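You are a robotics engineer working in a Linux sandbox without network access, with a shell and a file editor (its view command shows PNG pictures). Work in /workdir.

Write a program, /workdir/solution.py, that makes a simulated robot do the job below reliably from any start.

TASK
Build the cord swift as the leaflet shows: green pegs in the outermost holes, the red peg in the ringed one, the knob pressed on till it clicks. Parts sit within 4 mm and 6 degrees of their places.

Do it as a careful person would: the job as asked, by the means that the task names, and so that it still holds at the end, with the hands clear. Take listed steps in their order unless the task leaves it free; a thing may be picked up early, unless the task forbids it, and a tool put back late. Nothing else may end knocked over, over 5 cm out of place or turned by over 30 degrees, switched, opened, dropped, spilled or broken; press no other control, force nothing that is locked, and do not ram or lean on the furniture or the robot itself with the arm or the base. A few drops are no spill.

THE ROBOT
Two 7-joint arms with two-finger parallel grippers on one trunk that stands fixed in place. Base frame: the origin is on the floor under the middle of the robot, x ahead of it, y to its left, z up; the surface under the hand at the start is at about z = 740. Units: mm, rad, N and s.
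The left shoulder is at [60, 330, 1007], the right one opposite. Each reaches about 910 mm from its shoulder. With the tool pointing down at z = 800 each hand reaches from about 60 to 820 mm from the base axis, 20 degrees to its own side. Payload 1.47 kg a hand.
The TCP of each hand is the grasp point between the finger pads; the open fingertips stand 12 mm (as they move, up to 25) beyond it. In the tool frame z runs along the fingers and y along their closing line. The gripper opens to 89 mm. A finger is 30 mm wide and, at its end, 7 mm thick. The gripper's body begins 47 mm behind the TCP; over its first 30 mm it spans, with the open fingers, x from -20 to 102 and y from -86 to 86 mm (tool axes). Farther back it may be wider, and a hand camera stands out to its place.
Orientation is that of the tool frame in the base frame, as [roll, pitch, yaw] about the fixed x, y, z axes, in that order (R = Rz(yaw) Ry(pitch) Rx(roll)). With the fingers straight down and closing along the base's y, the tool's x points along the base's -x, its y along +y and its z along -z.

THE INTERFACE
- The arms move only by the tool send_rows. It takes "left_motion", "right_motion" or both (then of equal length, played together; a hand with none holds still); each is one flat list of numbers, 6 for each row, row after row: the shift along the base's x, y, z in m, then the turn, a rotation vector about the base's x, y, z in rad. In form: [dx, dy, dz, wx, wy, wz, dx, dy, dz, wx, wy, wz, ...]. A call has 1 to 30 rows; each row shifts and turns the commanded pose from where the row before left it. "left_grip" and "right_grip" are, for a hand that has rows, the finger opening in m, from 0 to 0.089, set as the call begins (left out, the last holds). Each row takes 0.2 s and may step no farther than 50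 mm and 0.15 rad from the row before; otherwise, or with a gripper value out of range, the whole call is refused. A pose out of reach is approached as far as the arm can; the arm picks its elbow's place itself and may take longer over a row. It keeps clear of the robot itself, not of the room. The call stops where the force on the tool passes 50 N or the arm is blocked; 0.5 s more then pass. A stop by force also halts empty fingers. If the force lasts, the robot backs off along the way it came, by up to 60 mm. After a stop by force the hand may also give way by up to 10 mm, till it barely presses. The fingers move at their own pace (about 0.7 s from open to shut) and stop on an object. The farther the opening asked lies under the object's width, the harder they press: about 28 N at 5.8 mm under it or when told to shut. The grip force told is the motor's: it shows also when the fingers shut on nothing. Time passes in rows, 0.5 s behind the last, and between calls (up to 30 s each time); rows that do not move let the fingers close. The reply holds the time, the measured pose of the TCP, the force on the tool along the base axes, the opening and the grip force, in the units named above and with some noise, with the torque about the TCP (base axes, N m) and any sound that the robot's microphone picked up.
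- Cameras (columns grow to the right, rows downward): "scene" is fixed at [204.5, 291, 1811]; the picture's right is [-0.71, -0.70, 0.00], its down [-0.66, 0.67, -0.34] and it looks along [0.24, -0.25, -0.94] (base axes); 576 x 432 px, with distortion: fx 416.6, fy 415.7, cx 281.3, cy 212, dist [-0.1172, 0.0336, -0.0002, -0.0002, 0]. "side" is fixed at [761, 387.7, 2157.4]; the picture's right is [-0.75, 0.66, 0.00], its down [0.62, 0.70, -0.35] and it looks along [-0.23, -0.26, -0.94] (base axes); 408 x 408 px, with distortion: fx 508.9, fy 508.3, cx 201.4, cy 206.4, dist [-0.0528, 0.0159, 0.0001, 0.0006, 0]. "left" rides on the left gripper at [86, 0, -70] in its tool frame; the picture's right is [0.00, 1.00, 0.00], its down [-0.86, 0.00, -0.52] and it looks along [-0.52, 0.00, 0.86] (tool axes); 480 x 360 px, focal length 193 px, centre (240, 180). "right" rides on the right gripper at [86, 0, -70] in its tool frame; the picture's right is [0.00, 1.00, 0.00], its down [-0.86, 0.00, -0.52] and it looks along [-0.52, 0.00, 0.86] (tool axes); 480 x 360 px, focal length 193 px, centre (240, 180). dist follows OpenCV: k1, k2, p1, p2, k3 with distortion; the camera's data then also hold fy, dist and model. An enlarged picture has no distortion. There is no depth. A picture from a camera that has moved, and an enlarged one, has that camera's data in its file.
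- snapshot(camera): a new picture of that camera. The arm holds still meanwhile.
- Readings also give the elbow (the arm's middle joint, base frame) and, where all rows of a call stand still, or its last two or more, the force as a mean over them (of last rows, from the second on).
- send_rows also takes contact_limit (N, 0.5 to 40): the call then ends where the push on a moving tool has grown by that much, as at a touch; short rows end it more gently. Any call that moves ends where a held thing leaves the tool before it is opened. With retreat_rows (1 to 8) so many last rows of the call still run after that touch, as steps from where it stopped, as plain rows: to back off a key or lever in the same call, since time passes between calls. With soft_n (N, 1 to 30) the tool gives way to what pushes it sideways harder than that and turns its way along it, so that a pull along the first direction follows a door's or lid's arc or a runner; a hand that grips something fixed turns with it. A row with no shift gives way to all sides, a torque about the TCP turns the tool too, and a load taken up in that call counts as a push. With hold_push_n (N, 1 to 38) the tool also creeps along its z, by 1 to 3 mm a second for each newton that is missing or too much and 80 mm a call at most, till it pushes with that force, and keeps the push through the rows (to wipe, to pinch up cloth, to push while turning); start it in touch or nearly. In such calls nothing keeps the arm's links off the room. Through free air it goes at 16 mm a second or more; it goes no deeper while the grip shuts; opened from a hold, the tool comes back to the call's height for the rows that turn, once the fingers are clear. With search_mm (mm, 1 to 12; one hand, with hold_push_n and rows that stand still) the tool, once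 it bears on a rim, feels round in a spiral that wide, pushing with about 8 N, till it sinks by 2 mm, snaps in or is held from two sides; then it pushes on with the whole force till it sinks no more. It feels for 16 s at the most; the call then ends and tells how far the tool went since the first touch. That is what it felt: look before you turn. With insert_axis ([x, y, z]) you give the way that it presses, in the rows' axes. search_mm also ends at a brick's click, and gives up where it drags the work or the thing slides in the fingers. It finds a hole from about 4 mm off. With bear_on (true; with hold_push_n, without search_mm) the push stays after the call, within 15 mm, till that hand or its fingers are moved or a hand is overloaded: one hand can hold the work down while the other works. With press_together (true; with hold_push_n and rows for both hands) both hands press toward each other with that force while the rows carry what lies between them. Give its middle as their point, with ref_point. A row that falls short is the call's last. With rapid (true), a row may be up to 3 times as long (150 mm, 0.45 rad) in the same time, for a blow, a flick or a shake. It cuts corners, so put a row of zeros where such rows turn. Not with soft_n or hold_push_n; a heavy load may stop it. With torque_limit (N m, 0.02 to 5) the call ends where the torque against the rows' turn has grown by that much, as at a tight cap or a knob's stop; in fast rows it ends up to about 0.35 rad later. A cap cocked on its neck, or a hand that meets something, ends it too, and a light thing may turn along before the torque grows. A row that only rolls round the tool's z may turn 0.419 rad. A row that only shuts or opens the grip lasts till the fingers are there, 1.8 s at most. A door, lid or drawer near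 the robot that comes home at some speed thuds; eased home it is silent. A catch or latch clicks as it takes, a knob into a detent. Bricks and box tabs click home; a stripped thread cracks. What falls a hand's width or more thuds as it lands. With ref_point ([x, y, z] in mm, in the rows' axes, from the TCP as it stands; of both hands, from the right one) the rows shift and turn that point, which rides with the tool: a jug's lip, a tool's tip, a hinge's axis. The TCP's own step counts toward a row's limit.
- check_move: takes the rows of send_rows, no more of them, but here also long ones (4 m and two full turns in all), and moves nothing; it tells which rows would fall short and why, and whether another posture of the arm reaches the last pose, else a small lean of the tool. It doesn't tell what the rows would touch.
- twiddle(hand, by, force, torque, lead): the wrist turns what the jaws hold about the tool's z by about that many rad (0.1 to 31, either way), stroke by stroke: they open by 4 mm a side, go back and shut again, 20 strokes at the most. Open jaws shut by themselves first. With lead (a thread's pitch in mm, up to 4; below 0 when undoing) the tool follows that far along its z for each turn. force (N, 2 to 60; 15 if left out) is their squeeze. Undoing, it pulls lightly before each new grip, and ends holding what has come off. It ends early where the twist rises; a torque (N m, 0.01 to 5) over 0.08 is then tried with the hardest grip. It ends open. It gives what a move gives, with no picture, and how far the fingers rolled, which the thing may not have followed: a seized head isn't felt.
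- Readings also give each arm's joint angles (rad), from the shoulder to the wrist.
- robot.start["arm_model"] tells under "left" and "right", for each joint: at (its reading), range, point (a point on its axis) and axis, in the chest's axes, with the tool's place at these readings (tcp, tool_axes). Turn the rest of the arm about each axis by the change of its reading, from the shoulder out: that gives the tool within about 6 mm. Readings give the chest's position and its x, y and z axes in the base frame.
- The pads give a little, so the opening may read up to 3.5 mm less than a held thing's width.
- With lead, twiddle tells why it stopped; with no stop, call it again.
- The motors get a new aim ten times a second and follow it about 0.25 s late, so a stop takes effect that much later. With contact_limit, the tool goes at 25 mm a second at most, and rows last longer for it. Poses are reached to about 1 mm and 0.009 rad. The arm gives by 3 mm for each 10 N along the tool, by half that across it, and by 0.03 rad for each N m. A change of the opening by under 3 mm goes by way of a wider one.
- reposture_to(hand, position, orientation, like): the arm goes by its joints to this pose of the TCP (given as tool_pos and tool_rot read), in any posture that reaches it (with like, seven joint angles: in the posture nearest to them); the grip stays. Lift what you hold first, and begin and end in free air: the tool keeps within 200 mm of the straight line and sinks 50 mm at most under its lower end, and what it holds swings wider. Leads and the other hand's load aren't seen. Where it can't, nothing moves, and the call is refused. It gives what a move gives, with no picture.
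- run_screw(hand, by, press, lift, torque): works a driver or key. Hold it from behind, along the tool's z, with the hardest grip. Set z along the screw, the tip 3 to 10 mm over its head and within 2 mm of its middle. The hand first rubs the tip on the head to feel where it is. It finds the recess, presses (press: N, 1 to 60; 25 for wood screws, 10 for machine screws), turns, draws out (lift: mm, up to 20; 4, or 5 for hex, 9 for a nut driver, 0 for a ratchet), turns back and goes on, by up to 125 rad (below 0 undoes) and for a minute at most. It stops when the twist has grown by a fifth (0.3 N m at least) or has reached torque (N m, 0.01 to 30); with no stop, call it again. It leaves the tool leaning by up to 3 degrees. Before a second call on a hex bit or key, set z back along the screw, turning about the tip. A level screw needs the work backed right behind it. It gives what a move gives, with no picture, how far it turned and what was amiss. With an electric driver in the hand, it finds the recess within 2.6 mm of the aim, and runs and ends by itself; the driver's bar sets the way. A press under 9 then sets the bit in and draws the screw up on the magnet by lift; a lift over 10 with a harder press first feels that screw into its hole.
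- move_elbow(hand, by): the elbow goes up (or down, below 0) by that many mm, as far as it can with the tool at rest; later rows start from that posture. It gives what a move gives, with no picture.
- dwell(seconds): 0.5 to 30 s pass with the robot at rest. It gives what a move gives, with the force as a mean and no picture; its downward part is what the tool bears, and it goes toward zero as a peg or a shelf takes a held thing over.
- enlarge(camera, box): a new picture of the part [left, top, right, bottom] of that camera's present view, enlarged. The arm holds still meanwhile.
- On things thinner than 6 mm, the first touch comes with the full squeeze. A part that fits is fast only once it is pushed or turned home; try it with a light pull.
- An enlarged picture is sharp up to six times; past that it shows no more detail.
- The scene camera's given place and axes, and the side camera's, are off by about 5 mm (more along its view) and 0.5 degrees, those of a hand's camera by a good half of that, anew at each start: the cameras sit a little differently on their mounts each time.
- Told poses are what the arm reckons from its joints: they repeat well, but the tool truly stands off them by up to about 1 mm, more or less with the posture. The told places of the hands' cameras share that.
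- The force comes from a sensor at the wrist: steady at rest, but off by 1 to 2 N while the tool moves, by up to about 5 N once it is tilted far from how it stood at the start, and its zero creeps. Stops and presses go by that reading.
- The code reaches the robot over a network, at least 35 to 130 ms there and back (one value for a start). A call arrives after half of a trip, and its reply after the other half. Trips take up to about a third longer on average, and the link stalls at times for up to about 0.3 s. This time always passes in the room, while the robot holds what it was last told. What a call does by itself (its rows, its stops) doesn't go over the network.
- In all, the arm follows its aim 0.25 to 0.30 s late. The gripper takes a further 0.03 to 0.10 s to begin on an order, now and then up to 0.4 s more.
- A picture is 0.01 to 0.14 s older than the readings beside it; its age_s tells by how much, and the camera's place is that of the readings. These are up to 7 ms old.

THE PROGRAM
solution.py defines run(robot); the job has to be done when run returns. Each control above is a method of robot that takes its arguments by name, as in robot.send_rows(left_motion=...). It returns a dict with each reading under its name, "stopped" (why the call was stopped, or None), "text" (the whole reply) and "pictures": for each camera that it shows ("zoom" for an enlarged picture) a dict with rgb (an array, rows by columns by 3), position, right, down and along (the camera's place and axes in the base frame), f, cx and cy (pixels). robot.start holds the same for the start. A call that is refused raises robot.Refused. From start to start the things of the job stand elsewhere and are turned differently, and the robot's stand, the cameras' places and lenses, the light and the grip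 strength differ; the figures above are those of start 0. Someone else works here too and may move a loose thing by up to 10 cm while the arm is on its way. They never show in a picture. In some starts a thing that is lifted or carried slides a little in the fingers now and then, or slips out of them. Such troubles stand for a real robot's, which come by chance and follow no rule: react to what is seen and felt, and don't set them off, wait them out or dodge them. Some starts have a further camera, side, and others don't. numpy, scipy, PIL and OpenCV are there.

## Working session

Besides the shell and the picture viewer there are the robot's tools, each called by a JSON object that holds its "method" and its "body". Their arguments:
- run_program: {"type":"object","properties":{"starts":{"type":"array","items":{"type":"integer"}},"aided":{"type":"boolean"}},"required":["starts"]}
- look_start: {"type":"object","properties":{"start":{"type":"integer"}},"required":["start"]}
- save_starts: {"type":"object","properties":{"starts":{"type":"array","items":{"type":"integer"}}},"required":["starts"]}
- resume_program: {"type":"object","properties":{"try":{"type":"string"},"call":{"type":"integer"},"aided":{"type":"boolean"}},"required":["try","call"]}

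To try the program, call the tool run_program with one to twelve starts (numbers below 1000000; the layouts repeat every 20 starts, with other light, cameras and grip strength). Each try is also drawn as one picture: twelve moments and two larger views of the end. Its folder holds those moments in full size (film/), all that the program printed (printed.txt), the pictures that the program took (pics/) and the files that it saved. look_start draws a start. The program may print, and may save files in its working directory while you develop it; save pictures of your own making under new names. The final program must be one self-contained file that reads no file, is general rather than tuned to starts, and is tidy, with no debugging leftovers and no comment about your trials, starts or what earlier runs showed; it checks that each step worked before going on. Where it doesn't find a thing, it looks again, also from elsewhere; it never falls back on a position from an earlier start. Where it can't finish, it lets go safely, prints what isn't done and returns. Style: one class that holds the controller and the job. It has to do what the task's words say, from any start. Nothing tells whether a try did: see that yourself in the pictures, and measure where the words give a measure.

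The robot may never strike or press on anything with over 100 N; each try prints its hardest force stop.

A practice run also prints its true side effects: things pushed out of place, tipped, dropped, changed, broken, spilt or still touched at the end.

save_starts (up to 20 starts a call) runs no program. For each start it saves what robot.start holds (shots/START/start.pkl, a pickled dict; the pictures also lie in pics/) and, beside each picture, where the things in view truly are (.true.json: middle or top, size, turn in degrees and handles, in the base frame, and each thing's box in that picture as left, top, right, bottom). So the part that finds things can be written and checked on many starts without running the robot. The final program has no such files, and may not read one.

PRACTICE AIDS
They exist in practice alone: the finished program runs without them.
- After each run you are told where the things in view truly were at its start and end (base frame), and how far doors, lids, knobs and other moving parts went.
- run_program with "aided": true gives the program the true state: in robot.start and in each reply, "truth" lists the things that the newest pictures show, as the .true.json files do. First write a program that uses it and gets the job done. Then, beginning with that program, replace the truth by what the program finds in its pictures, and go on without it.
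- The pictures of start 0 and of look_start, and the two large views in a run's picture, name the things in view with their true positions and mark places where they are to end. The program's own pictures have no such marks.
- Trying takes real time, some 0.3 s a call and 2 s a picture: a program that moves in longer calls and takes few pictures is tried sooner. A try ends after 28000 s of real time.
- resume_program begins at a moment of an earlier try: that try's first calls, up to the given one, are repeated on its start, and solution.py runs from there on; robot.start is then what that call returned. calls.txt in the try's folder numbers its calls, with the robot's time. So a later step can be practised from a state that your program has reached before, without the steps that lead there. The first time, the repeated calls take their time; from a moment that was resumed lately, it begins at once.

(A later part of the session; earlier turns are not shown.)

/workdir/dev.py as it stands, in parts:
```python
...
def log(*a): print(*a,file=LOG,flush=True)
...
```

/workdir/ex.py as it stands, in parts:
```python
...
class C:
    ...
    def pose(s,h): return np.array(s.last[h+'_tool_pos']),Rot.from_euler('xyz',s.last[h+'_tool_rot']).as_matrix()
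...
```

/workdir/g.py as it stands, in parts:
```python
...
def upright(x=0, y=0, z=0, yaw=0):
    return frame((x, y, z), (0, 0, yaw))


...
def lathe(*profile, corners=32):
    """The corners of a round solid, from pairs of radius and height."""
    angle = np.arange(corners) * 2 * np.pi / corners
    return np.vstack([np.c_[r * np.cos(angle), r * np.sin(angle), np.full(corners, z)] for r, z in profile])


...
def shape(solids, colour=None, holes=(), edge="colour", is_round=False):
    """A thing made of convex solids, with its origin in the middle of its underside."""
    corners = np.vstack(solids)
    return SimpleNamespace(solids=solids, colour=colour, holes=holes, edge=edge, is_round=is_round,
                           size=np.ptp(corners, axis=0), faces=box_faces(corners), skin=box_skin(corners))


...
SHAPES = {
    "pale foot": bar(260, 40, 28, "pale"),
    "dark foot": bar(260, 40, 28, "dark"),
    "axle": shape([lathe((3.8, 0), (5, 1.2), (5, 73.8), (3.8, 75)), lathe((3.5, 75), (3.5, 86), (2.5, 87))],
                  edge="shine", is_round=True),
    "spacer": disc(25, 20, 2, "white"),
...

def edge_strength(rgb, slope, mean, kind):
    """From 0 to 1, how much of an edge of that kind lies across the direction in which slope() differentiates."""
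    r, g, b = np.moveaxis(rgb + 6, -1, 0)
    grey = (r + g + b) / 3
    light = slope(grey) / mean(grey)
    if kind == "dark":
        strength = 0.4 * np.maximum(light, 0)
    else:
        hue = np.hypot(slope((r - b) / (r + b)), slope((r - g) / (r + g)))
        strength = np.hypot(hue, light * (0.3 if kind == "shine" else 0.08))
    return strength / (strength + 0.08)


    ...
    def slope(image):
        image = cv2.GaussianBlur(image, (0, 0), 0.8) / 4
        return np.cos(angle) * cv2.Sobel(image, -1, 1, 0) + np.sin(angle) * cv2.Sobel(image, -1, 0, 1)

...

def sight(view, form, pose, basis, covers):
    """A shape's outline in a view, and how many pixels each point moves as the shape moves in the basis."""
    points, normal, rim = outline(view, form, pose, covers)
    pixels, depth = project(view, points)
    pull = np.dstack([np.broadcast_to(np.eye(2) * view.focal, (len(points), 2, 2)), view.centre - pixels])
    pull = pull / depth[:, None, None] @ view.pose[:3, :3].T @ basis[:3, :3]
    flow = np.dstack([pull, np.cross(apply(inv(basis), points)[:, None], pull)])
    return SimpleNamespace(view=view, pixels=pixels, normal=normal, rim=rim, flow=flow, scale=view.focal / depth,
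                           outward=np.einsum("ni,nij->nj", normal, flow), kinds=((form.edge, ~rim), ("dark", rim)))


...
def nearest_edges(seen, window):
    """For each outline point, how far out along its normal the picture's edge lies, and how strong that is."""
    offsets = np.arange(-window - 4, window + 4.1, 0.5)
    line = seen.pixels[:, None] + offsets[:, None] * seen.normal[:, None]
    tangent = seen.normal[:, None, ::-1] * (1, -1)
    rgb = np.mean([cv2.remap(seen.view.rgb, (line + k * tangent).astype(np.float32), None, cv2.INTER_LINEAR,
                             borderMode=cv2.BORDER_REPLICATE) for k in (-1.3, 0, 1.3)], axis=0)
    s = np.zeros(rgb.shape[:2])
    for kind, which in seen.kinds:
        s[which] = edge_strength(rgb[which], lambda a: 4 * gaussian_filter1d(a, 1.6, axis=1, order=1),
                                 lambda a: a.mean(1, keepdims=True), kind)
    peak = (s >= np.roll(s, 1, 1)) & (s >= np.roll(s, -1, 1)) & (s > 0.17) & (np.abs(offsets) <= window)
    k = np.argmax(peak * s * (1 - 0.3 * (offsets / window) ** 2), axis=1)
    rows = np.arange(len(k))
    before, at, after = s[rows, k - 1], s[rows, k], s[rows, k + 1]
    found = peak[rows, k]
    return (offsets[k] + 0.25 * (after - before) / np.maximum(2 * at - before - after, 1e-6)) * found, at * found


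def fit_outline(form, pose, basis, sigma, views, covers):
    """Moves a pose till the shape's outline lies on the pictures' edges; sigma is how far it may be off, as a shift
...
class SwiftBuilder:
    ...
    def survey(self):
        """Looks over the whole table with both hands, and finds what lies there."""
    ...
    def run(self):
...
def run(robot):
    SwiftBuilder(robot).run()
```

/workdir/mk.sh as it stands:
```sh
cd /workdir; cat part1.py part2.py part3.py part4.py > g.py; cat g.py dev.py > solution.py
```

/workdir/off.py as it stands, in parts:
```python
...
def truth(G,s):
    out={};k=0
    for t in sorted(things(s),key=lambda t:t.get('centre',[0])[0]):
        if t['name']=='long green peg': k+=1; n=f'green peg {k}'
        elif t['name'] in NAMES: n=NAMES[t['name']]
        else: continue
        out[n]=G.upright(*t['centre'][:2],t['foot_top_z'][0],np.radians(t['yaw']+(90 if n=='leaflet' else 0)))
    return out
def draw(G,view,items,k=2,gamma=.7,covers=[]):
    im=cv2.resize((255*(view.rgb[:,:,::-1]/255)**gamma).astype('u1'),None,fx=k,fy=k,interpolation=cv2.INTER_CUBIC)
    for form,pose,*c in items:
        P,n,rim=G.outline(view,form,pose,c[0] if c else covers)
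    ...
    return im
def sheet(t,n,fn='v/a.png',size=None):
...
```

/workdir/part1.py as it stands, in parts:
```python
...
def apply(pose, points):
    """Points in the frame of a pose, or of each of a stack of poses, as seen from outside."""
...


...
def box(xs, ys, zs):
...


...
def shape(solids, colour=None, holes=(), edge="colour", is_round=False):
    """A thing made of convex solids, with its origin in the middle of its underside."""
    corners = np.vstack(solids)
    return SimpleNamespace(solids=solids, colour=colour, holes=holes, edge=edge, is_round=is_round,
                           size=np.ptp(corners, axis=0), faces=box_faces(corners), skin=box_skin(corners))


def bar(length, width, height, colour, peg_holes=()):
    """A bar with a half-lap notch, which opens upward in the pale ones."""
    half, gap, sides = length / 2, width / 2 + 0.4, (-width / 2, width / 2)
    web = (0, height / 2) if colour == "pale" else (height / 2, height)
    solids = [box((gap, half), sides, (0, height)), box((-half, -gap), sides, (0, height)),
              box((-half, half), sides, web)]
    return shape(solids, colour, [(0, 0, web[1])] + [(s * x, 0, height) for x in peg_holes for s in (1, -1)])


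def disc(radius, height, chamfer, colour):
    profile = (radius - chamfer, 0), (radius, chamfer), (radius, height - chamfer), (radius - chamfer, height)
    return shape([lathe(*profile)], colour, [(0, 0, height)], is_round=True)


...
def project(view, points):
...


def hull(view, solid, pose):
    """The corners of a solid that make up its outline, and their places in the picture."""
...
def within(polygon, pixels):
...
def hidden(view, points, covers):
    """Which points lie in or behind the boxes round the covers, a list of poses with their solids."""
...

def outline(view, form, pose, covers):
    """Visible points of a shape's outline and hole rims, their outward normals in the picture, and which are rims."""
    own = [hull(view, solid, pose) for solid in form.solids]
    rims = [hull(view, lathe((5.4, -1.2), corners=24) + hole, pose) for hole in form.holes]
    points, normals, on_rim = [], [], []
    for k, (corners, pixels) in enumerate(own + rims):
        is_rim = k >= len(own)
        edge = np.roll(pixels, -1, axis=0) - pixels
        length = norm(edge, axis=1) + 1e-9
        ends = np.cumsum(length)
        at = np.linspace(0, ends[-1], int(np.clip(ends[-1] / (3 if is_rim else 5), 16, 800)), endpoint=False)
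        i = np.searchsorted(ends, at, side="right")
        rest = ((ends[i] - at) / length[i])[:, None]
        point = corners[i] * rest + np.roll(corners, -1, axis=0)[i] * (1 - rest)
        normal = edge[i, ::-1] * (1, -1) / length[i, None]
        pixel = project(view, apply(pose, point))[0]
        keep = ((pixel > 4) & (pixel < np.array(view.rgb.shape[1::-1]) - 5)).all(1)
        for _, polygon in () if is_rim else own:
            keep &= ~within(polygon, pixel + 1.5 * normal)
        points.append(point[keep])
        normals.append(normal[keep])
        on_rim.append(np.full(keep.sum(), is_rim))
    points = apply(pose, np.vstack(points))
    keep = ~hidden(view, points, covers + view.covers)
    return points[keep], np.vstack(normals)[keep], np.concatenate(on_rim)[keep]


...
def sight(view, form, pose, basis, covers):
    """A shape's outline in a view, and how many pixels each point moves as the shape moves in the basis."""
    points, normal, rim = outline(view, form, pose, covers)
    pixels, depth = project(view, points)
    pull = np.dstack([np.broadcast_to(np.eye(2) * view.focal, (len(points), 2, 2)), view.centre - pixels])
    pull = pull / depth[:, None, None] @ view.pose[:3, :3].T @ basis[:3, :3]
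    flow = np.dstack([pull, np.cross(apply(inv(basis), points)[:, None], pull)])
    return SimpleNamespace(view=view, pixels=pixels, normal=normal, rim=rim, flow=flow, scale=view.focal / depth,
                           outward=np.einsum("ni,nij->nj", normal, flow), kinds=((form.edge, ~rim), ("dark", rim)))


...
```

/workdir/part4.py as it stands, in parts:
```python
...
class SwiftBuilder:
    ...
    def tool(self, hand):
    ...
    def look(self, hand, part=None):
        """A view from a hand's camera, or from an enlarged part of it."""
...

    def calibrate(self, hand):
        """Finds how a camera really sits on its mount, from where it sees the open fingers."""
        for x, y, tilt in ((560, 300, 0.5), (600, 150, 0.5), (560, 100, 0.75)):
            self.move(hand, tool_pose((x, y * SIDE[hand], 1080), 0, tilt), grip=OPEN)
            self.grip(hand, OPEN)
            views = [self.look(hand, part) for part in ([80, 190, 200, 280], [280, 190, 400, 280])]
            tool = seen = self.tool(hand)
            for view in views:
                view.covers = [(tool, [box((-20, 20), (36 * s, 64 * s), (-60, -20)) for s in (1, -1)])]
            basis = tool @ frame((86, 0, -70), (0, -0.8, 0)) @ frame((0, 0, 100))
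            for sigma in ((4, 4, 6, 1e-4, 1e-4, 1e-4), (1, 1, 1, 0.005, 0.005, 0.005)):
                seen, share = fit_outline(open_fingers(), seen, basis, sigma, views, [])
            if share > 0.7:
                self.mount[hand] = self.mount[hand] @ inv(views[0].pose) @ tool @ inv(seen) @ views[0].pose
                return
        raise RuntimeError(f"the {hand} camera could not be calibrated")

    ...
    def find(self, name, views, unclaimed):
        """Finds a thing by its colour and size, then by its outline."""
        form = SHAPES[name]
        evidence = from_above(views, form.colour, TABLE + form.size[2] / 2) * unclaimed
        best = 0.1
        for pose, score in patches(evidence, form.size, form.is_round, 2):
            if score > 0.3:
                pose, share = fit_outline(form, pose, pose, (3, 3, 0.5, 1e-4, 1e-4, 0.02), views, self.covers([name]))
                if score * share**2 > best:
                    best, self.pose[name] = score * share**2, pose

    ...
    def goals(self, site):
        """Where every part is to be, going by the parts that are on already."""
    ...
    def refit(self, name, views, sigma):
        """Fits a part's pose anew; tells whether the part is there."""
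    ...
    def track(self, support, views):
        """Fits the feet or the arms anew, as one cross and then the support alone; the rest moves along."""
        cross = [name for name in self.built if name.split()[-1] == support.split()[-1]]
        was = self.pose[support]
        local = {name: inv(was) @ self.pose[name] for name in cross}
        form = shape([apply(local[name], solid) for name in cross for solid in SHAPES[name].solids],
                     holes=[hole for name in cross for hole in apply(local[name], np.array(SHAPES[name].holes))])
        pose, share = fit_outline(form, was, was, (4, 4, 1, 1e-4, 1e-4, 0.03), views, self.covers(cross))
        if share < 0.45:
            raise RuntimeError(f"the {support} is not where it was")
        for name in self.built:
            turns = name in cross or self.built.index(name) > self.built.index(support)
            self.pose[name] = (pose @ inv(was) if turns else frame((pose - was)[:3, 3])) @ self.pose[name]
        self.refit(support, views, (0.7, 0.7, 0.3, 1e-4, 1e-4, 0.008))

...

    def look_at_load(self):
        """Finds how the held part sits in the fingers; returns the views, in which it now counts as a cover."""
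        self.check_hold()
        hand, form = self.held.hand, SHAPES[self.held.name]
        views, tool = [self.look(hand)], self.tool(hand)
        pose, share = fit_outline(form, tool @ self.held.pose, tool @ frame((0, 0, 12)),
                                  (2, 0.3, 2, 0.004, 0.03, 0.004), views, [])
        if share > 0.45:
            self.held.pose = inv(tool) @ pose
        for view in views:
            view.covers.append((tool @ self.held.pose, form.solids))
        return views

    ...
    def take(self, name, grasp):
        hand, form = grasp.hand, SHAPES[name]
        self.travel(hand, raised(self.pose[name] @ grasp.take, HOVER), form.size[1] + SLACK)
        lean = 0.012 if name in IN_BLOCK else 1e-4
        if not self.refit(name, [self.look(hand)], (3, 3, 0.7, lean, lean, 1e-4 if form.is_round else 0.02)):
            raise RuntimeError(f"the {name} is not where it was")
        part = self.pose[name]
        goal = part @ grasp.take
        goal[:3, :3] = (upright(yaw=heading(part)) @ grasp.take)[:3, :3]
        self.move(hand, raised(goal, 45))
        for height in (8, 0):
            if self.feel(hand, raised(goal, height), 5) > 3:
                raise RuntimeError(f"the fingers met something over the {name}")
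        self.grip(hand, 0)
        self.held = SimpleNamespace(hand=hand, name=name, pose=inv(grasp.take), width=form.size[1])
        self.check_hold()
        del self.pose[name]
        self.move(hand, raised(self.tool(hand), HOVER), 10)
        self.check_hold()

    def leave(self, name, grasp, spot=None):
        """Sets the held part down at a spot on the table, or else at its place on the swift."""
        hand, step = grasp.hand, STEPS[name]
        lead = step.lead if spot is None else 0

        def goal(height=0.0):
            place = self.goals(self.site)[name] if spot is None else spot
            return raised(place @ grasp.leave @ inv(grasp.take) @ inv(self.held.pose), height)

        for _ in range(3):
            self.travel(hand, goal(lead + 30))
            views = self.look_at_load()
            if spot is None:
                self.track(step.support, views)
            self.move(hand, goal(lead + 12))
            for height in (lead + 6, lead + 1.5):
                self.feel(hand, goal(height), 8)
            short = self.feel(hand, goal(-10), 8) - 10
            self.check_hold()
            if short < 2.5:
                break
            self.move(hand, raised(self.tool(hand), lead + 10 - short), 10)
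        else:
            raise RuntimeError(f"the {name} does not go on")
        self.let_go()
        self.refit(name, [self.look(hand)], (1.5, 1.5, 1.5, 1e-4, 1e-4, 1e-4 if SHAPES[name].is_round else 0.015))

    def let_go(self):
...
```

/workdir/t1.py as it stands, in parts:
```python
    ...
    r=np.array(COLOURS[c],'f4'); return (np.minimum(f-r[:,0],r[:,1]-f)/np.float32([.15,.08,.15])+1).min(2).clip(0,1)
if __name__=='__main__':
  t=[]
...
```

```bash
cd /workdir && cat > fv.py <<'EOF'
# view fits: python fv.py RUN idx...
import sys,pickle,glob,numpy as np,cv2
from types import SimpleNamespace
import g as G, off
def load(run):
    d=glob.glob(f'runs/{run}*')[0] if not run.startswith('runs') else run
    return pickle.load(open(d+'/fits.pkl','rb'))
def view(V,i,covers=None):
    v=V[i]; return SimpleNamespace(rgb=v['rgb'].astype('f4'),pose=v['pose'],focal=v['focal'],centre=v['centre'],edges={},colours=None,covers=list(v['covers'] if covers is None else covers))
if __name__=='__main__':
    V,F=load(sys.argv[1]); T=[]
    for k in map(int,sys.argv[2:]):
        f=F[k]
        for i,c in f['views'][:2]:
            v=view(V,i,c); im=off.draw(G,v,[(f['form'],f['out'],f['covers'])],k=2)
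            cv2.putText(im,f"{k} {f['name']} {f['share']:.2f}",(5,25),0,.8,(0,255,255),2); T.append(cv2.resize(im,(960,720)))
    off.sheet(T,2 if len(T)>1 else 1)
EOF
python fv.py 012 22 23 25 21
```

```text
(no output)
```

View /workdir/v/a.png

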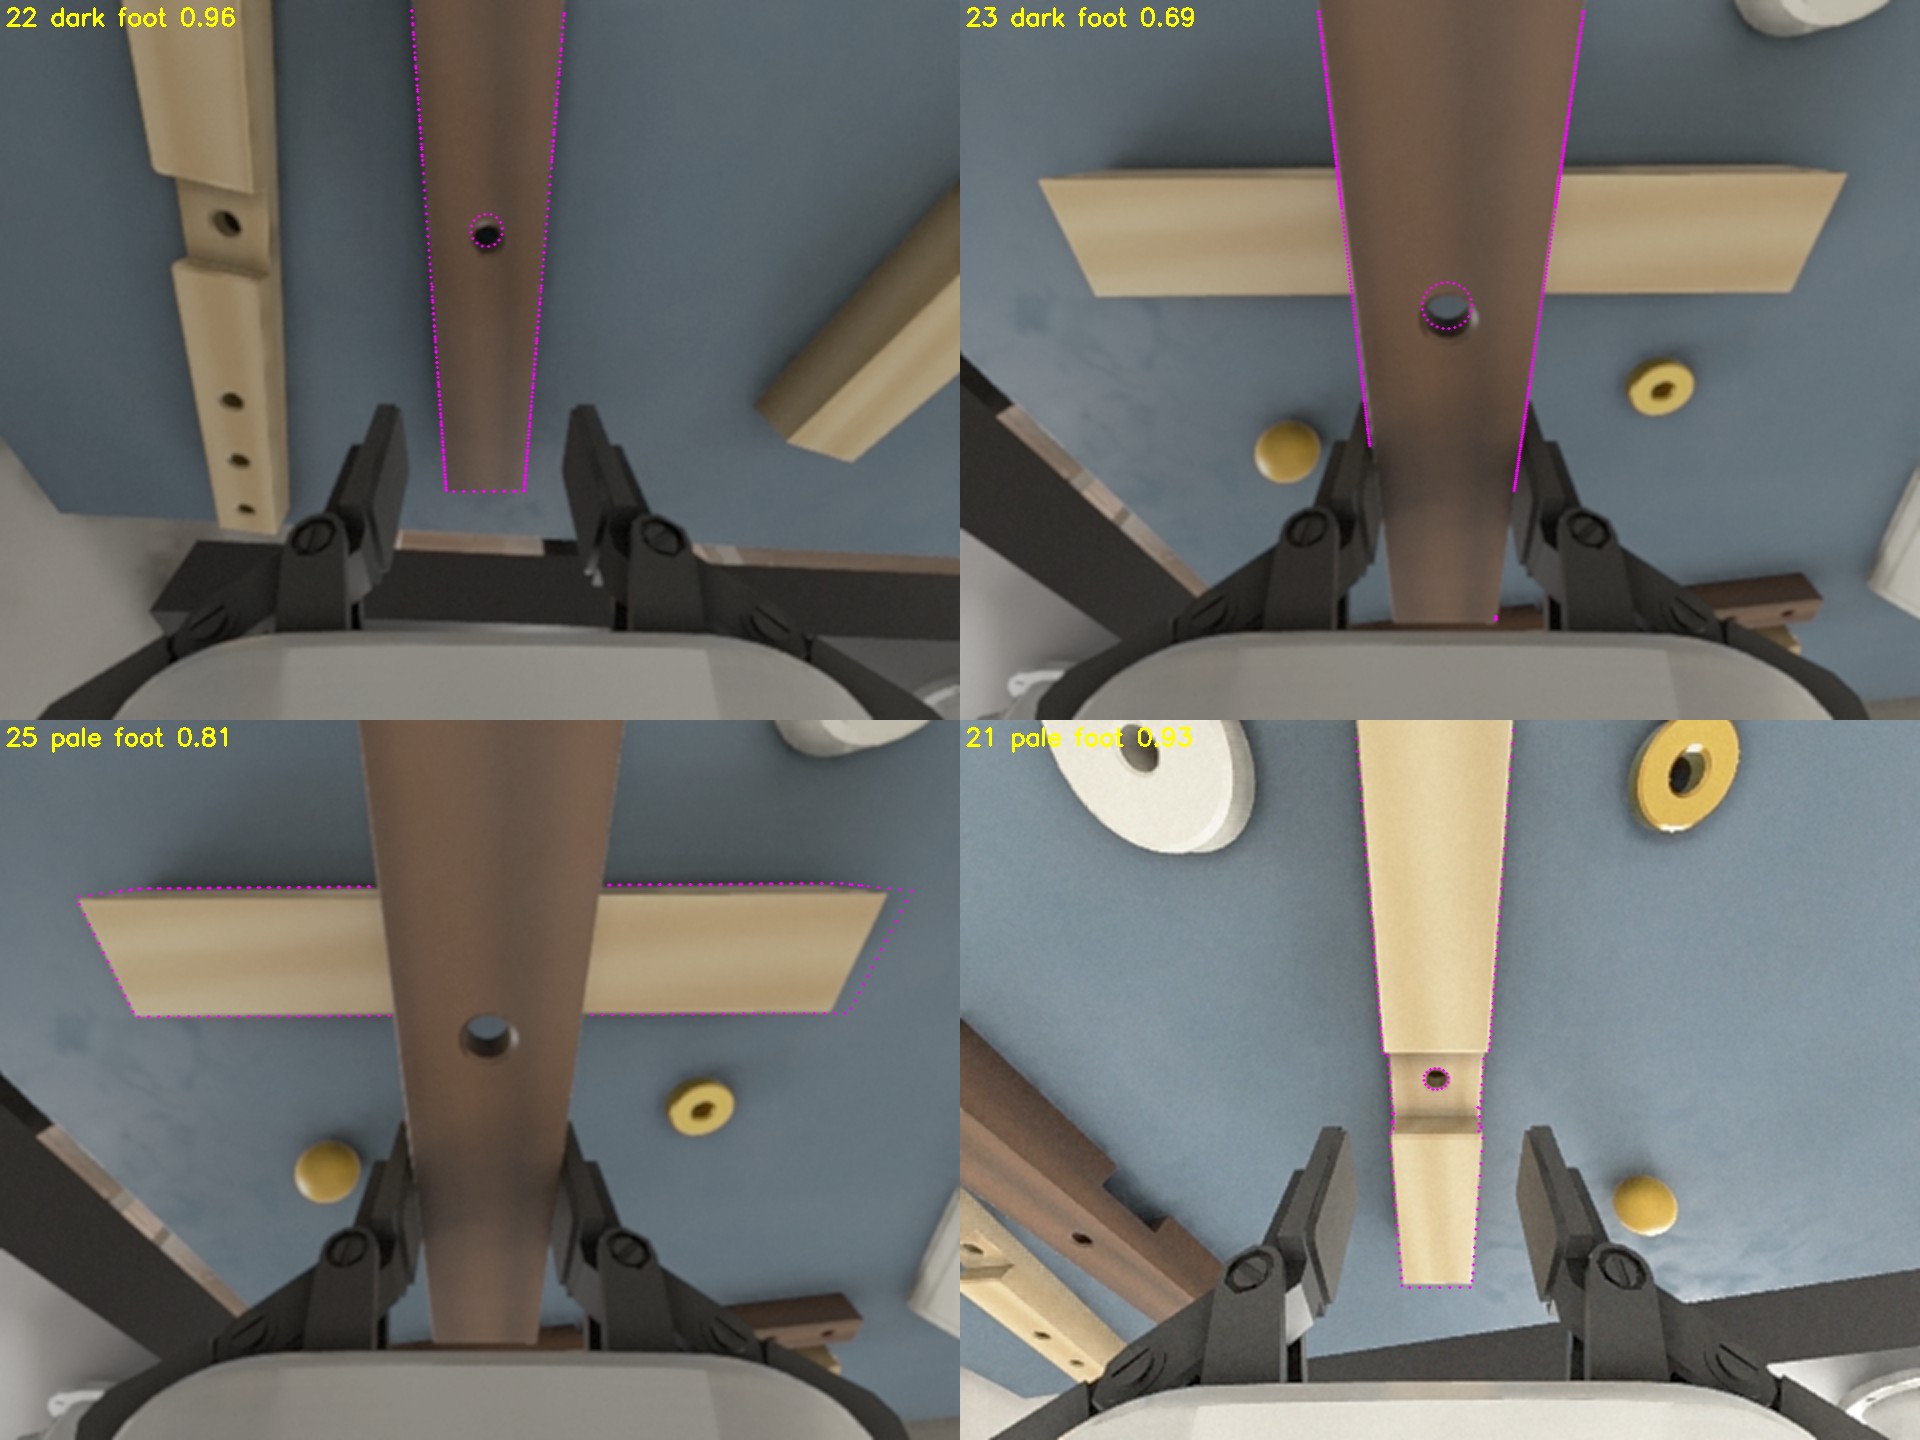

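```bash
cd /workdir && cat > e1.py <<'EOF'
import fv,g as G,numpy as np,cv2,pickle
from g import *
np.set_printoptions(precision=1,suppress=True,linewidth=220)
V,F=fv.load('012')
for k,P in ((21,upright(524.3,10.6,740,np.radians(-15.2))),(22,upright(487,214.7,740,np.radians(4.6)))):
    f=F[k]; v=fv.view(V,*f['views'][0]); s=sight(v,f['form'],P,P,f['covers'])
    off=np.arange(-5,5.1,1)
    line=s.pixels[:,None]+off[:,None]*s.normal[:,None]
    rgb=cv2.remap(v.rgb,line.astype('f4'),None,cv2.INTER_CUBIC)
    for sel in (s.normal[:,0]>.9,s.normal[:,0]<-.9):
        sel=sel&~s.rim&(s.pixels[:,1]<150)
        print(k,sel.sum()); print(rgb[sel].mean(0).T)
L=pickle.load(open('runs/009_start1/log.pkl','rb'))
print([(e['tag'],e['hand'][0],round(e['pic']['f'])) for e in L])
EOF
OMP_NUM_THREADS=1 python e1.py; python -c "
import cv2,fv,numpy as np
V,F=fv.load('012');T=[]
for k,(x,y) in ((19,(238,180)),(21,(238,180)),(22,(243,118)),(23,(243,157))):
    v=V[F[k]['views'][0][0]]; T.append(cv2.resize(v['rgb'][y-30:y+30,x-40:x+40,::-1],None,fx=5,fy=5,interpolation=cv2.INTER_CUBIC))
cv2.imwrite('v/a.png',np.hstack(T))"
```

```text
21 30
[[204.7 205.2 204.3 206.2 220.6 172.   85.2  68.4  73.2  73.6  75.8]
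 [175.1 175.4 174.9 178.  196.7 157.2  82.4  74.6  83.2  84.3  86.5]
 [120.  120.2 119.7 123.8 148.6 125.5  70.6  75.7  88.4  90.1  92.4]]
21 30
[[214.  215.1 216.  220.8 221.9 148.   66.6  53.9  57.9  59.5  62.5]
 [188.3 189.6 191.  197.  200.6 133.7  62.7  57.5  64.6  67.1  70.8]
 [131.9 134.  136.2 143.8 155.  104.1  50.8  56.7  67.7  70.6  74.3]]
22 59
[[67.5 67.6 67.5 67.  65.9 60.5 48.4 38.5 36.1 36.7 38. ]
 [49.1 49.2 49.2 49.3 50.1 49.5 44.4 40.8 42.  43.8 45.5]
 [36.5 36.7 36.8 37.4 40.1 43.5 43.2 43.4 46.5 48.9 50.7]]
22 60
[[52.5 52.  50.6 45.6 34.9 25.1 22.4 23.4 25.1 26.9 28.5]
 [38.9 38.9 38.9 37.  31.  25.6 25.5 27.6 29.8 32.  33.7]
 [29.5 29.9 30.9 31.2 28.4 25.7 27.3 29.9 32.4 34.6 36.6]]
[('cal', 'l', 193), ('cal', 'l', 193), ('cal', 'l', 193), ('f0', 'l', 774), ('f1', 'l', 774), ('cal', 'l', 193), ('cal', 'l', 193), ('cal', 'l', 193), ('cal', 'l', 193), ('f0', 'l', 774), ('f1', 'l', 774), ('cal', 'l', 193), ('cal', 'l', 193), ('cal', 'r', 193), ('cal', 'r', 193), ('cal', 'r', 193), ('f0', 'r', 774), ('f1', 'r', 774), ('cal', 'r', 193), ('cal', 'r', 193), ('cal', 'r', 193), ('cal', 'r', 193), ('f0', 'r', 774), ('f1', 'r', 774), ('cal', 'r', 193), ('cal', 'r', 193), ('green_pre', 'r', 193), ('green_pre', 'r', 464), ('green_held', 'r', 193), ('green_held', 'r', 464), ('green_side', 's', 2014), ('red_pre', 'r', 193), ('red_pre', 'r', 464), ('red_held', 'r', 193), ('red_held', 'r', 464), ('red_side', 's', 2010), ('axle_pre', 'r', 193), ('axle_pre', 'r', 464), ('axle_held', 'r', 193), ('axle_held', 'r', 464), ('axle_side', 's', 2012), ('knob_pre', 'r', 193), ('knob_pre', 'r', 464), ('knob_held', 'r', 193), ('knob_held', 'r', 464), ('knob_side', 's', 3156)]
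```

View /workdir/v/a.png

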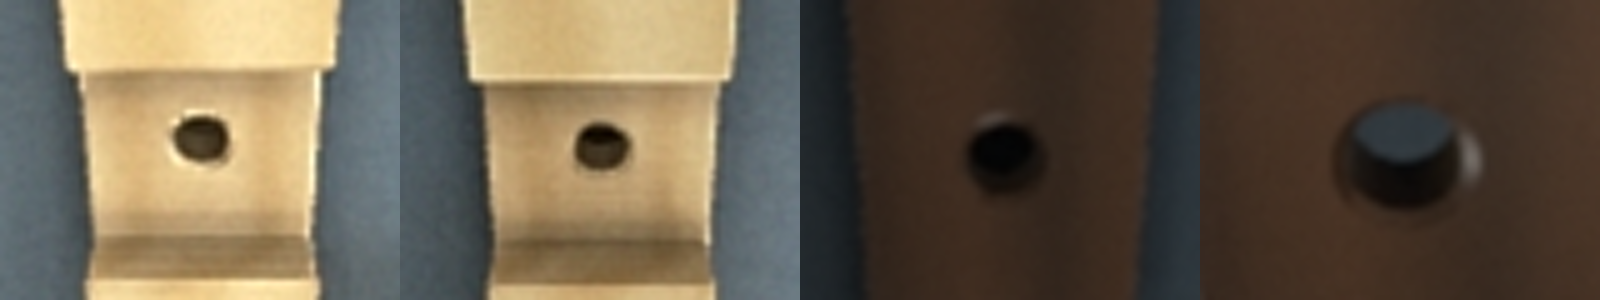

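```bash
cd /workdir && python - <<'EOF'
s=open('part1.py').read()
a=s.index('def edge_strength'); b=s.index('def sight(')
s=s[:a]+'''def edge_strength(slope, mean, kind):
    """From 0 to 1, how much of an edge of that kind there is where the colour has this slope and this mean."""
    r, g, b = np.moveaxis(slope / (mean + 6), -1, 0)
    light = (r + g + b) / 3
    if kind == "dark":
        strength = 0.4 * np.maximum(light, 0)
    else:
        strength = np.hypot(np.hypot(r - b, r - g) / 2, light * (0.3 if kind == "shine" else 0.08))
    return strength / (strength + 0.08)


def edge_maps(view, kind):
    """The edge strength at every pixel, for each of 16 directions."""
    if kind not in view.edges:
        image, mean = (cv2.GaussianBlur(view.rgb, (0, 0), blur) for blur in (0.8, MEAN))
        across, down = cv2.Sobel(image, -1, 1, 0) / 4, cv2.Sobel(image, -1, 0, 1) / 4
        view.edges[kind] = [edge_strength(across * cos + down * sin, mean, kind)
                            for cos, sin, _ in np.float32(lathe((1, 0), corners=16))]
    return view.edges[kind]


MEAN=2.5
'''+s[b:]
s=s.replace('''        s[which] = edge_strength(rgb[which], lambda a: 4 * gaussian_filter1d(a, 1.6, axis=1, order=1),
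                                 lambda a: a.mean(1, keepdims=True), kind)
''','''        s[which] = edge_strength(slope[which], mean[which], kind)
''').replace('''    s = np.zeros(rgb.shape[:2])
''','''    slope, mean = 4 * gaussian_filter1d(rgb, 1.6, axis=1, order=1), gaussian_filter1d(rgb, 2 * MEAN, axis=1)
    s = np.zeros(rgb.shape[:2])
''')
open('part1.py','w').write(s)
EOF
sh mk.sh; cat > e2.py <<'EOF'
import fv,g as G,numpy as np,off,sys
from g import *
np.set_printoptions(precision=2,suppress=True,linewidth=220)
V,F=fv.load('012')
for M in (1.5,2.5,4,8):
    G.MEAN=M; print('MEAN',M)
    for k,P in ((19,upright(502,-105,740,np.radians(-82))),(21,upright(524,11,740,np.radians(-15))),(22,upright(487,215,740,np.radians(5))),(25,upright(524,11,740,np.radians(-15))),(31,upright(524,10,740,np.radians(-16)))):
        f=F[k]; o=[]
        for sz in (1e-3,2):
            v=fv.view(V,*f['views'][0])
            Q,q=fit_outline(f['form'],P,P,(3,3,sz,1e-4,1e-4,.02),[v],f['covers']); o.append(f'{(Q-P)[:3,3]} {q:.2f}')
        print('  ',k,*o)
    E={}
    for s in range(0,20,3):
        W=off.survey(G,s); T=off.truth(G,s)
        for n in('pale foot','dark foot','pale arm','dark arm','spacer','collar','knob'):
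            cov=[(p,SHAPES[m].solids) for m,p in T.items() if m!=n and m!='leaflet']
            Q,q=fit_outline(SHAPES[n],T[n],T[n],(2,2,2,1e-4,1e-4,.01),W,cov); E.setdefault(n,[]).append(np.r_[(Q-T[n])[:3,3],q])
    for n,e in E.items(): print('  ',n,np.mean(e,0),np.std(e,0))
EOF
OMP_NUM_THREADS=1 python e2.py
```

```text
MEAN 1.5
   19 [ 0.35 -2.04  0.  ] 0.93 [ 0.48 -3.11  2.84] 0.87
   21 [ 1.13 -0.6   0.  ] 0.93 [ 3.23 -1.19  2.38] 0.90
   22 [-0.27 -0.8   0.  ] 0.90 [-0.1  -0.77  1.21] 0.90
   25 [ 0.8  -0.83 -0.  ] 0.96 [ 0.79 -0.87 -0.09] 0.97
   31 [ 0.79 -1.19  0.  ] 0.99 [ 0.67 -1.06  0.45] 0.99
   pale foot [-0.06  0.58  2.61  0.86] [0.67 0.51 1.08 0.06]
   dark foot [0.41 0.26 0.87 0.85] [0.63 0.82 1.54 0.09]
   pale arm [-0.8  -0.29  1.9   0.86] [0.75 0.62 1.77 0.06]
   dark arm [-0.09  0.87  1.89  0.88] [0.79 0.7  0.7  0.02]
   spacer [0.4  0.42 2.72 0.95] [0.74 0.92 0.79 0.05]
   collar [0.11 0.5  2.18 0.92] [0.59 0.96 1.01 0.05]
   knob [-1.61 -0.28  2.18  0.95] [0.51 0.55 1.34 0.04]
MEAN 2.5
   19 [ 0.32 -1.77  0.  ] 0.93 [ 0.37 -2.28  2.8 ] 0.94
   21 [ 0.86 -0.53  0.  ] 0.97 [ 2.44 -0.95  3.18] 0.93
   22 [ 2.49 -0.6   0.  ] 0.95 [ 2.84 -0.57  0.36] 0.95
   25 [ 0.81 -0.78 -0.  ] 0.96 [ 0.8  -0.84 -0.17] 0.98
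   31 [ 0.73 -1.15  0.  ] 0.99 [ 0.68 -1.05  0.38] 0.99
   pale foot [-0.07  0.6   2.56  0.87] [0.64 0.54 1.11 0.06]
   dark foot [0.28 0.21 1.06 0.88] [0.65 0.76 1.41 0.08]
   pale arm [-0.84 -0.27  1.82  0.87] [0.74 0.61 1.85 0.06]
   dark arm [-0.1   0.87  1.97  0.9 ] [0.78 0.72 0.67 0.03]
   spacer [0.42 0.45 2.68 0.96] [0.75 0.92 0.82 0.04]
   collar [0.12 0.53 2.11 0.93] [0.63 0.94 0.95 0.04]
   knob [-1.48 -0.12  1.94  0.94] [0.43 0.53 1.26 0.03]
MEAN 4
   19 [ 0.3  -1.52  0.  ] 0.91 [ 0.37 -2.24  2.59] 0.93
   21 [ 0.81 -0.5   0.  ] 0.96 [ 2.37 -0.93  3.11] 0.93
   22 [ 2.31 -0.64 -0.  ] 0.95 [ 1.47 -0.72 -0.76] 0.96
   25 [ 0.83 -0.72 -0.  ] 0.95 [ 0.81 -0.79 -0.24] 0.95
   31 [ 0.7 -1.1  0. ] 0.98 [ 0.69 -1.03  0.32] 0.98
   pale foot [-0.13  0.6   2.51  0.86] [0.59 0.57 1.13 0.07]
   dark foot [0.22 0.16 1.16 0.9 ] [0.66 0.73 1.33 0.07]
   pale arm [-0.85 -0.22  1.72  0.87] [0.73 0.61 1.9  0.06]
   dark arm [-0.1   0.87  2.01  0.92] [0.78 0.73 0.66 0.03]
   spacer [0.4  0.45 2.63 0.97] [0.75 0.93 0.84 0.04]
   collar [0.09 0.54 2.08 0.93] [0.66 0.93 0.92 0.03]
   knob [-1.01 -0.01  1.7   0.93] [0.89 0.47 1.24 0.04]
MEAN 8
   19 [ 0.64 -0.98 -0.  ] 0.79 [ 0.36 -1.95  2.24] 0.87
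   21 [ 0.77 -0.29 -0.  ] 0.83 [ 0.45 -0.2  -0.41] 0.83
   22 [ 2.04 -0.69 -0.  ] 0.95 [ 0.54 -0.85 -1.58] 0.98
   25 [ 0.83 -0.73 -0.  ] 0.90 [ 0.83 -0.78 -0.26] 0.90
   31 [ 0.71 -1.1   0.  ] 0.94 [ 0.7  -1.04  0.32] 0.92
   pale foot [-0.18  0.59  2.37  0.85] [0.48 0.6  1.1  0.08]
   dark foot [0.14 0.08 1.29 0.93] [0.67 0.71 1.29 0.05]
   pale arm [-0.87 -0.14  1.56  0.87] [0.72 0.66 2.   0.07]
   dark arm [-0.1   0.88  2.03  0.93] [0.77 0.75 0.68 0.03]
   spacer [0.35 0.45 2.59 0.97] [0.77 0.93 0.86 0.04]
   collar [0.04 0.55 2.06 0.94] [0.67 0.93 0.89 0.03]
   knob [-0.58  0.22  1.62  0.88] [0.72 0.52 1.08 0.05]
```

```bash
cd /workdir && python - <<'EOF'
import fv,numpy as np
V,F=fv.load('012')
print(V[0]['pose'].round(3),V[1]['pose'].round(3),V[0]['centre'],V[0]['focal'],V[0]['rgb'].shape, V[5]['focal'],V[5]['centre'])
s=open('part1.py').read()
s=s.replace("MEAN=2.5\n","").replace("(0.8, MEAN)","(0.8, 3)").replace("2 * MEAN","6")
s=s.replace('''    """A thing made of convex solids, with its origin in the middle of its underside."""''','''    """A thing made of convex solids, with its origin in the middle of its underside.
    Each hole is the middle of its upper end and of its lower one."""''')
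s=s.replace('''    return shape(solids, colour, [(0, 0, web[1])] + [(s * x, 0, height) for x in peg_holes for s in (1, -1)])''',
'''    holes = [box((s * x,), (0,), (height, 0)) for x in peg_holes for s in (1, -1)]
    return shape(solids, colour, [box((0,), (0,), web[::-1]), *holes])''')
s=s.replace("colour, [(0, 0, height)], is_round=True)","colour, [box((0,), (0,), (height, 0))], is_round=True)")
a=s.index('def outline(view'); b=s.index('def edge_strength')
s=s[:a]+'''def trace(view, solid, pose, spacing):
    """Points along the outline of a convex solid, their places in the picture and their outward normals there."""
    corners, pixels = hull(view, solid, pose)
    edge = np.roll(pixels, -1, axis=0) - pixels
    length = norm(edge, axis=1) + 1e-9
    ends = np.cumsum(length)
    at = np.linspace(0, ends[-1], int(np.clip(ends[-1] / spacing, 12, 1500)), endpoint=False)
    i = np.searchsorted(ends, at, side="right")
    rest = ((ends[i] - at) / length[i])[:, None]
    points = apply(pose, corners[i] * rest + np.roll(corners, -1, axis=0)[i] * (1 - rest))
    return points, project(view, points)[0], edge[i, ::-1] * (1, -1) / length[i, None]


def outline(view, form, pose, covers):
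    """Visible points of a shape's outline and hole rims, their outward normals in the picture, and which are rims."""
    polygons = [hull(view, solid, pose)[1] for solid in form.solids]
    found = []
    for solid in form.solids:
        points, pixels, normals = trace(view, solid, pose, 5)
        keep = ~np.any([within(polygon, pixels + 1.5 * normals) for polygon in polygons], axis=0)
        found.append(np.c_[points, pixels, normals, np.zeros(len(keep))][keep])
    for top, bottom in form.holes:
        mouth = lathe((5.4, -1.2)) + top
        for ring in (lathe((6.6, 0)) + top, mouth, lathe((5.4, 1.2)) + bottom):
            points, pixels, normals = trace(view, ring, pose, 4)
            keep = within(hull(view, mouth, pose)[1], pixels + 2 * normals) | (ring[0, 2] >= mouth[0, 2])
            found.append(np.c_[points, pixels, normals, np.ones(len(keep))][keep])
    points, pixels, normals, on_rim = np.split(np.vstack(found), (3, 5, 7), axis=1)
    keep = ((pixels > 4) & (pixels < np.array(view.rgb.shape[1::-1]) - 5)).all(1)
    keep[keep] = ~hidden(view, points[keep], covers + view.covers)
    return points[keep], normals[keep], on_rim[keep, 0] > 0


'''+s[b:]
s=s.replace('''((form.edge, ~rim), ("dark", rim))''','''((form.edge, ~rim), ("shine", rim))''')
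open('part1.py','w').write(s)
s=open('part4.py').read()
s=s.replace('''    def calibrate(self, hand):''','''    def look_closely(self, hand, *points):
        """A plain view, and an enlarged one of what lies round some points."""
        plain = self.look(hand)
        pixels, depth = project(plain, np.array(points))
        reach = 18 * plain.focal / depth[:, None]
        low, high = (pixels - reach).min(0), (pixels + reach).max(0)
        half = np.clip(((high - low) / (8, 6)).max(), 14, 40) * np.array([4, 3])
        middle = np.clip((low + high) / 2, half, plain.rgb.shape[1::-1] - half)
        return [plain, self.look(hand, [round(edge) for edge in (*middle - half, *middle + half)])]

    def calibrate(self, hand):''')
s=s.replace("(3, 3, 0.5, 1e-4, 1e-4, 0.02)","(3, 3, 1e-4, 1e-4, 1e-4, 0.02)")
s=s.replace("holes=[hole for name in cross for hole in apply(local[name], np.array(SHAPES[name].holes))])","holes=[apply(local[name], hole) for name in cross for hole in SHAPES[name].holes])")
s=s.replace("(4, 4, 1, 1e-4, 1e-4, 0.03)","(4, 4, 1e-4, 1e-4, 1e-4, 0.03)").replace("(0.7, 0.7, 0.3, 1e-4, 1e-4, 0.008)","(0.7, 0.7, 1e-4, 1e-4, 1e-4, 0.008)")
s=s.replace('''    def look_at_load(self):''','''    def look_at_load(self, target):''')
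s=s.replace('''        views, tool = [self.look(hand)], self.tool(hand)
''','''        tool = self.tool(hand)
        mouths = [hole[0] for hole in form.holes[:1]] or [(0, 0, 0)]
        views = self.look_closely(hand, target, *apply(tool @ self.held.pose, np.array(mouths)))
''')
s=s.replace('''        if not self.refit(name, [self.look(hand)], (3, 3, 0.7, lean, lean,''','''        views = self.look_closely(hand, *apply(self.pose[name], box((0,), (0,), (form.size[2] / 2, form.size[2]))))
        if not self.refit(name, views, (3, 3, 1e-4, lean, lean,''')
s=s.replace("views = self.look_at_load()","views = self.look_at_load((goal(lead) @ self.held.pose)[:3, 3])")
s=s.replace('''        self.refit(name, [self.look(hand)], (1.5, 1.5, 1.5, 1e-4, 1e-4, 1e-4 if SHAPES[name].is_round else 0.015))
''','''        self.pose[name][2, 3] = (goal_place := self.goals(self.site)[name] if spot is None else spot)[2, 3]
        views = self.look_closely(hand, *apply(self.pose[name], box((0,), (0,), (SHAPES[name].size[2],))))
        self.refit(name, views, (1.5, 1.5, 1e-4, 1e-4, 1e-4, 1e-4 if SHAPES[name].is_round else 0.015))
''')
open('part4.py','w').write(s)
EOF
sh mk.sh; sed -i 's/for M in (1.5,2.5,4,8)/for M in (3,)/; s/f\[.form.\],P/SHAPES["dark foot" if k==22 else "pale foot"],P/' e2.py; OMP_NUM_THREADS=1 python e2.py
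```

```text
[[ 2.0000e-03 -9.9900e-01 -4.3000e-02  6.0090e+02]
 [-1.0000e+00 -2.0000e-03  1.0000e-03  2.9850e+02]
 [-1.0000e-03  4.3000e-02 -9.9900e-01  1.1823e+03]
 [ 0.0000e+00  0.0000e+00  0.0000e+00  1.0000e+00]] [[ 2.0000e-03 -9.9900e-01 -4.3000e-02  6.0090e+02]
 [-1.0000e+00 -2.0000e-03  1.0000e-03  2.9850e+02]
 [-1.0000e-03  4.3000e-02 -9.9900e-01  1.1823e+03]
 [ 0.0000e+00  0.0000e+00  0.0000e+00  1.0000e+00]] [639.5 -40.5] 773.8 (360, 480, 3) 193.4 [239.5 179.5]
MEAN 3
   19 [ 0.35 -1.99  0.  ] 0.86 [ 0.58 -3.72  2.42] 0.85
   21 [ 0.63 -0.45  0.  ] 0.90 [ 1.68 -0.73  3.47] 0.83
   22 [ 2.26 -0.63 -0.  ] 0.93 [ 1.67 -0.68 -0.63] 0.93
   25 [ 0.81 -0.75 -0.  ] 0.96 [ 0.8  -0.82 -0.2 ] 0.97
   31 [ 0.71 -1.12  0.  ] 0.98 [ 0.69 -1.04  0.35] 0.98
   pale foot [-0.09  0.65  2.46  0.83] [0.63 0.53 1.13 0.06]
   dark foot [0.26 0.18 1.08 0.86] [0.67 0.75 1.38 0.07]
   pale arm [-0.69 -0.25  0.89  0.8 ] [0.76 0.63 0.86 0.05]
   dark arm [-0.01  0.87  1.89  0.86] [0.77 0.73 0.69 0.03]
   spacer [0.43 0.42 2.48 0.9 ] [0.72 0.93 0.82 0.05]
   collar [0.17 0.52 1.93 0.84] [0.71 0.94 0.92 0.07]
   knob [-1.36 -0.08  1.72  0.93] [0.37 0.51 1.18 0.03]
```

{"method": "run_program", "body": {"starts": [5], "aided": true}}

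```text
start 5: the program ran to its end; ended at 312 s after 228 calls; force stops 0; side effects: none; picture: runs/013_start5/film.png
truly, at the start (base frame, mm): pale swift foot middle [502.0, -105.0, 754.0], turned -82.0 degrees; dark swift foot middle [487.0, 215.0, 754.0], turned 5.0 degrees; white spacer middle [654.0, 62.0, 750.0], turned 74.0 degrees; pale swift arm middle [481.0, 316.0, 750.0], turned 171.0 degrees; dark swift arm middle [535.0, -306.0, 750.0], turned -3.0 degrees; long green peg middle [445.0, -407.0, 803.0], turned -82.0 degrees; long green peg middle [492.0, -400.0, 803.0], turned -82.0 degrees; long green peg middle [587.0, -387.0, 803.0], turned -82.0 degrees; long green peg middle [635.0, -381.0, 803.0], turned -82.0 degrees; short red peg middle [540.0, -394.0, 778.0], turned -82.0 degrees; brass collar middle [608.0, -93.0, 745.0], turned 17.0 degrees; steel axle middle [683.0, -374.0, 792.0], turned -82.0 degrees; yellow ball knob middle [414.0, -79.0, 754.0], turned 7.0 degrees; peg block middle [564.0, -391.0, 754.0], turned 8.0 degrees
truly, at the end (base frame, mm): pale swift foot middle [525.0, 11.0, 754.0], turned -15.0 degrees; dark swift foot middle [525.0, 11.0, 754.0], turned 75.0 degrees; white spacer middle [526.0, 11.0, 778.0], turned 118.0 degrees; pale swift arm middle [526.0, 10.0, 798.0], turned 165.0 degrees; dark swift arm middle [527.0, 10.0, 798.0], turned 75.0 degrees; long green peg middle [598.0, -156.0, 747.0], turned -28.0 degrees; long green peg middle [492.0, -400.0, 803.0], turned -82.0 degrees; long green peg middle [587.0, -387.0, 803.0], turned -82.0 degrees; long green peg middle [635.0, -381.0, 803.0], turned -82.0 degrees; short red peg middle [540.0, -394.0, 778.0], turned -82.0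 degrees; brass collar middle [527.0, 10.0, 813.0], turned -13.0 degrees; steel axle middle [526.0, 11.0, 787.0], turned -69.0 degrees; yellow ball knob middle [527.0, 10.0, 833.0], turned -24.0 degrees; cord swift leaflet middle [852.0, -112.0, 873.0], turned -89.0 degrees; peg block middle [564.0, -391.0, 754.0], turned 8.0 degrees
trouble: RuntimeError('the green peg 1 is not in the fingers') #228
ook_at_load((goal(lead) @ self.held.pose)[:3, 3])
  File "solution.py", line 905, in look_at_load
    self.check_hold()
    ~~~~~~~~~~~~~~~^^
  File "solution.py", line 901, in check_hold
    raise RuntimeError(f"the {name} is not in the fingers")
RuntimeError: the green peg 1 is not in the fingers
```

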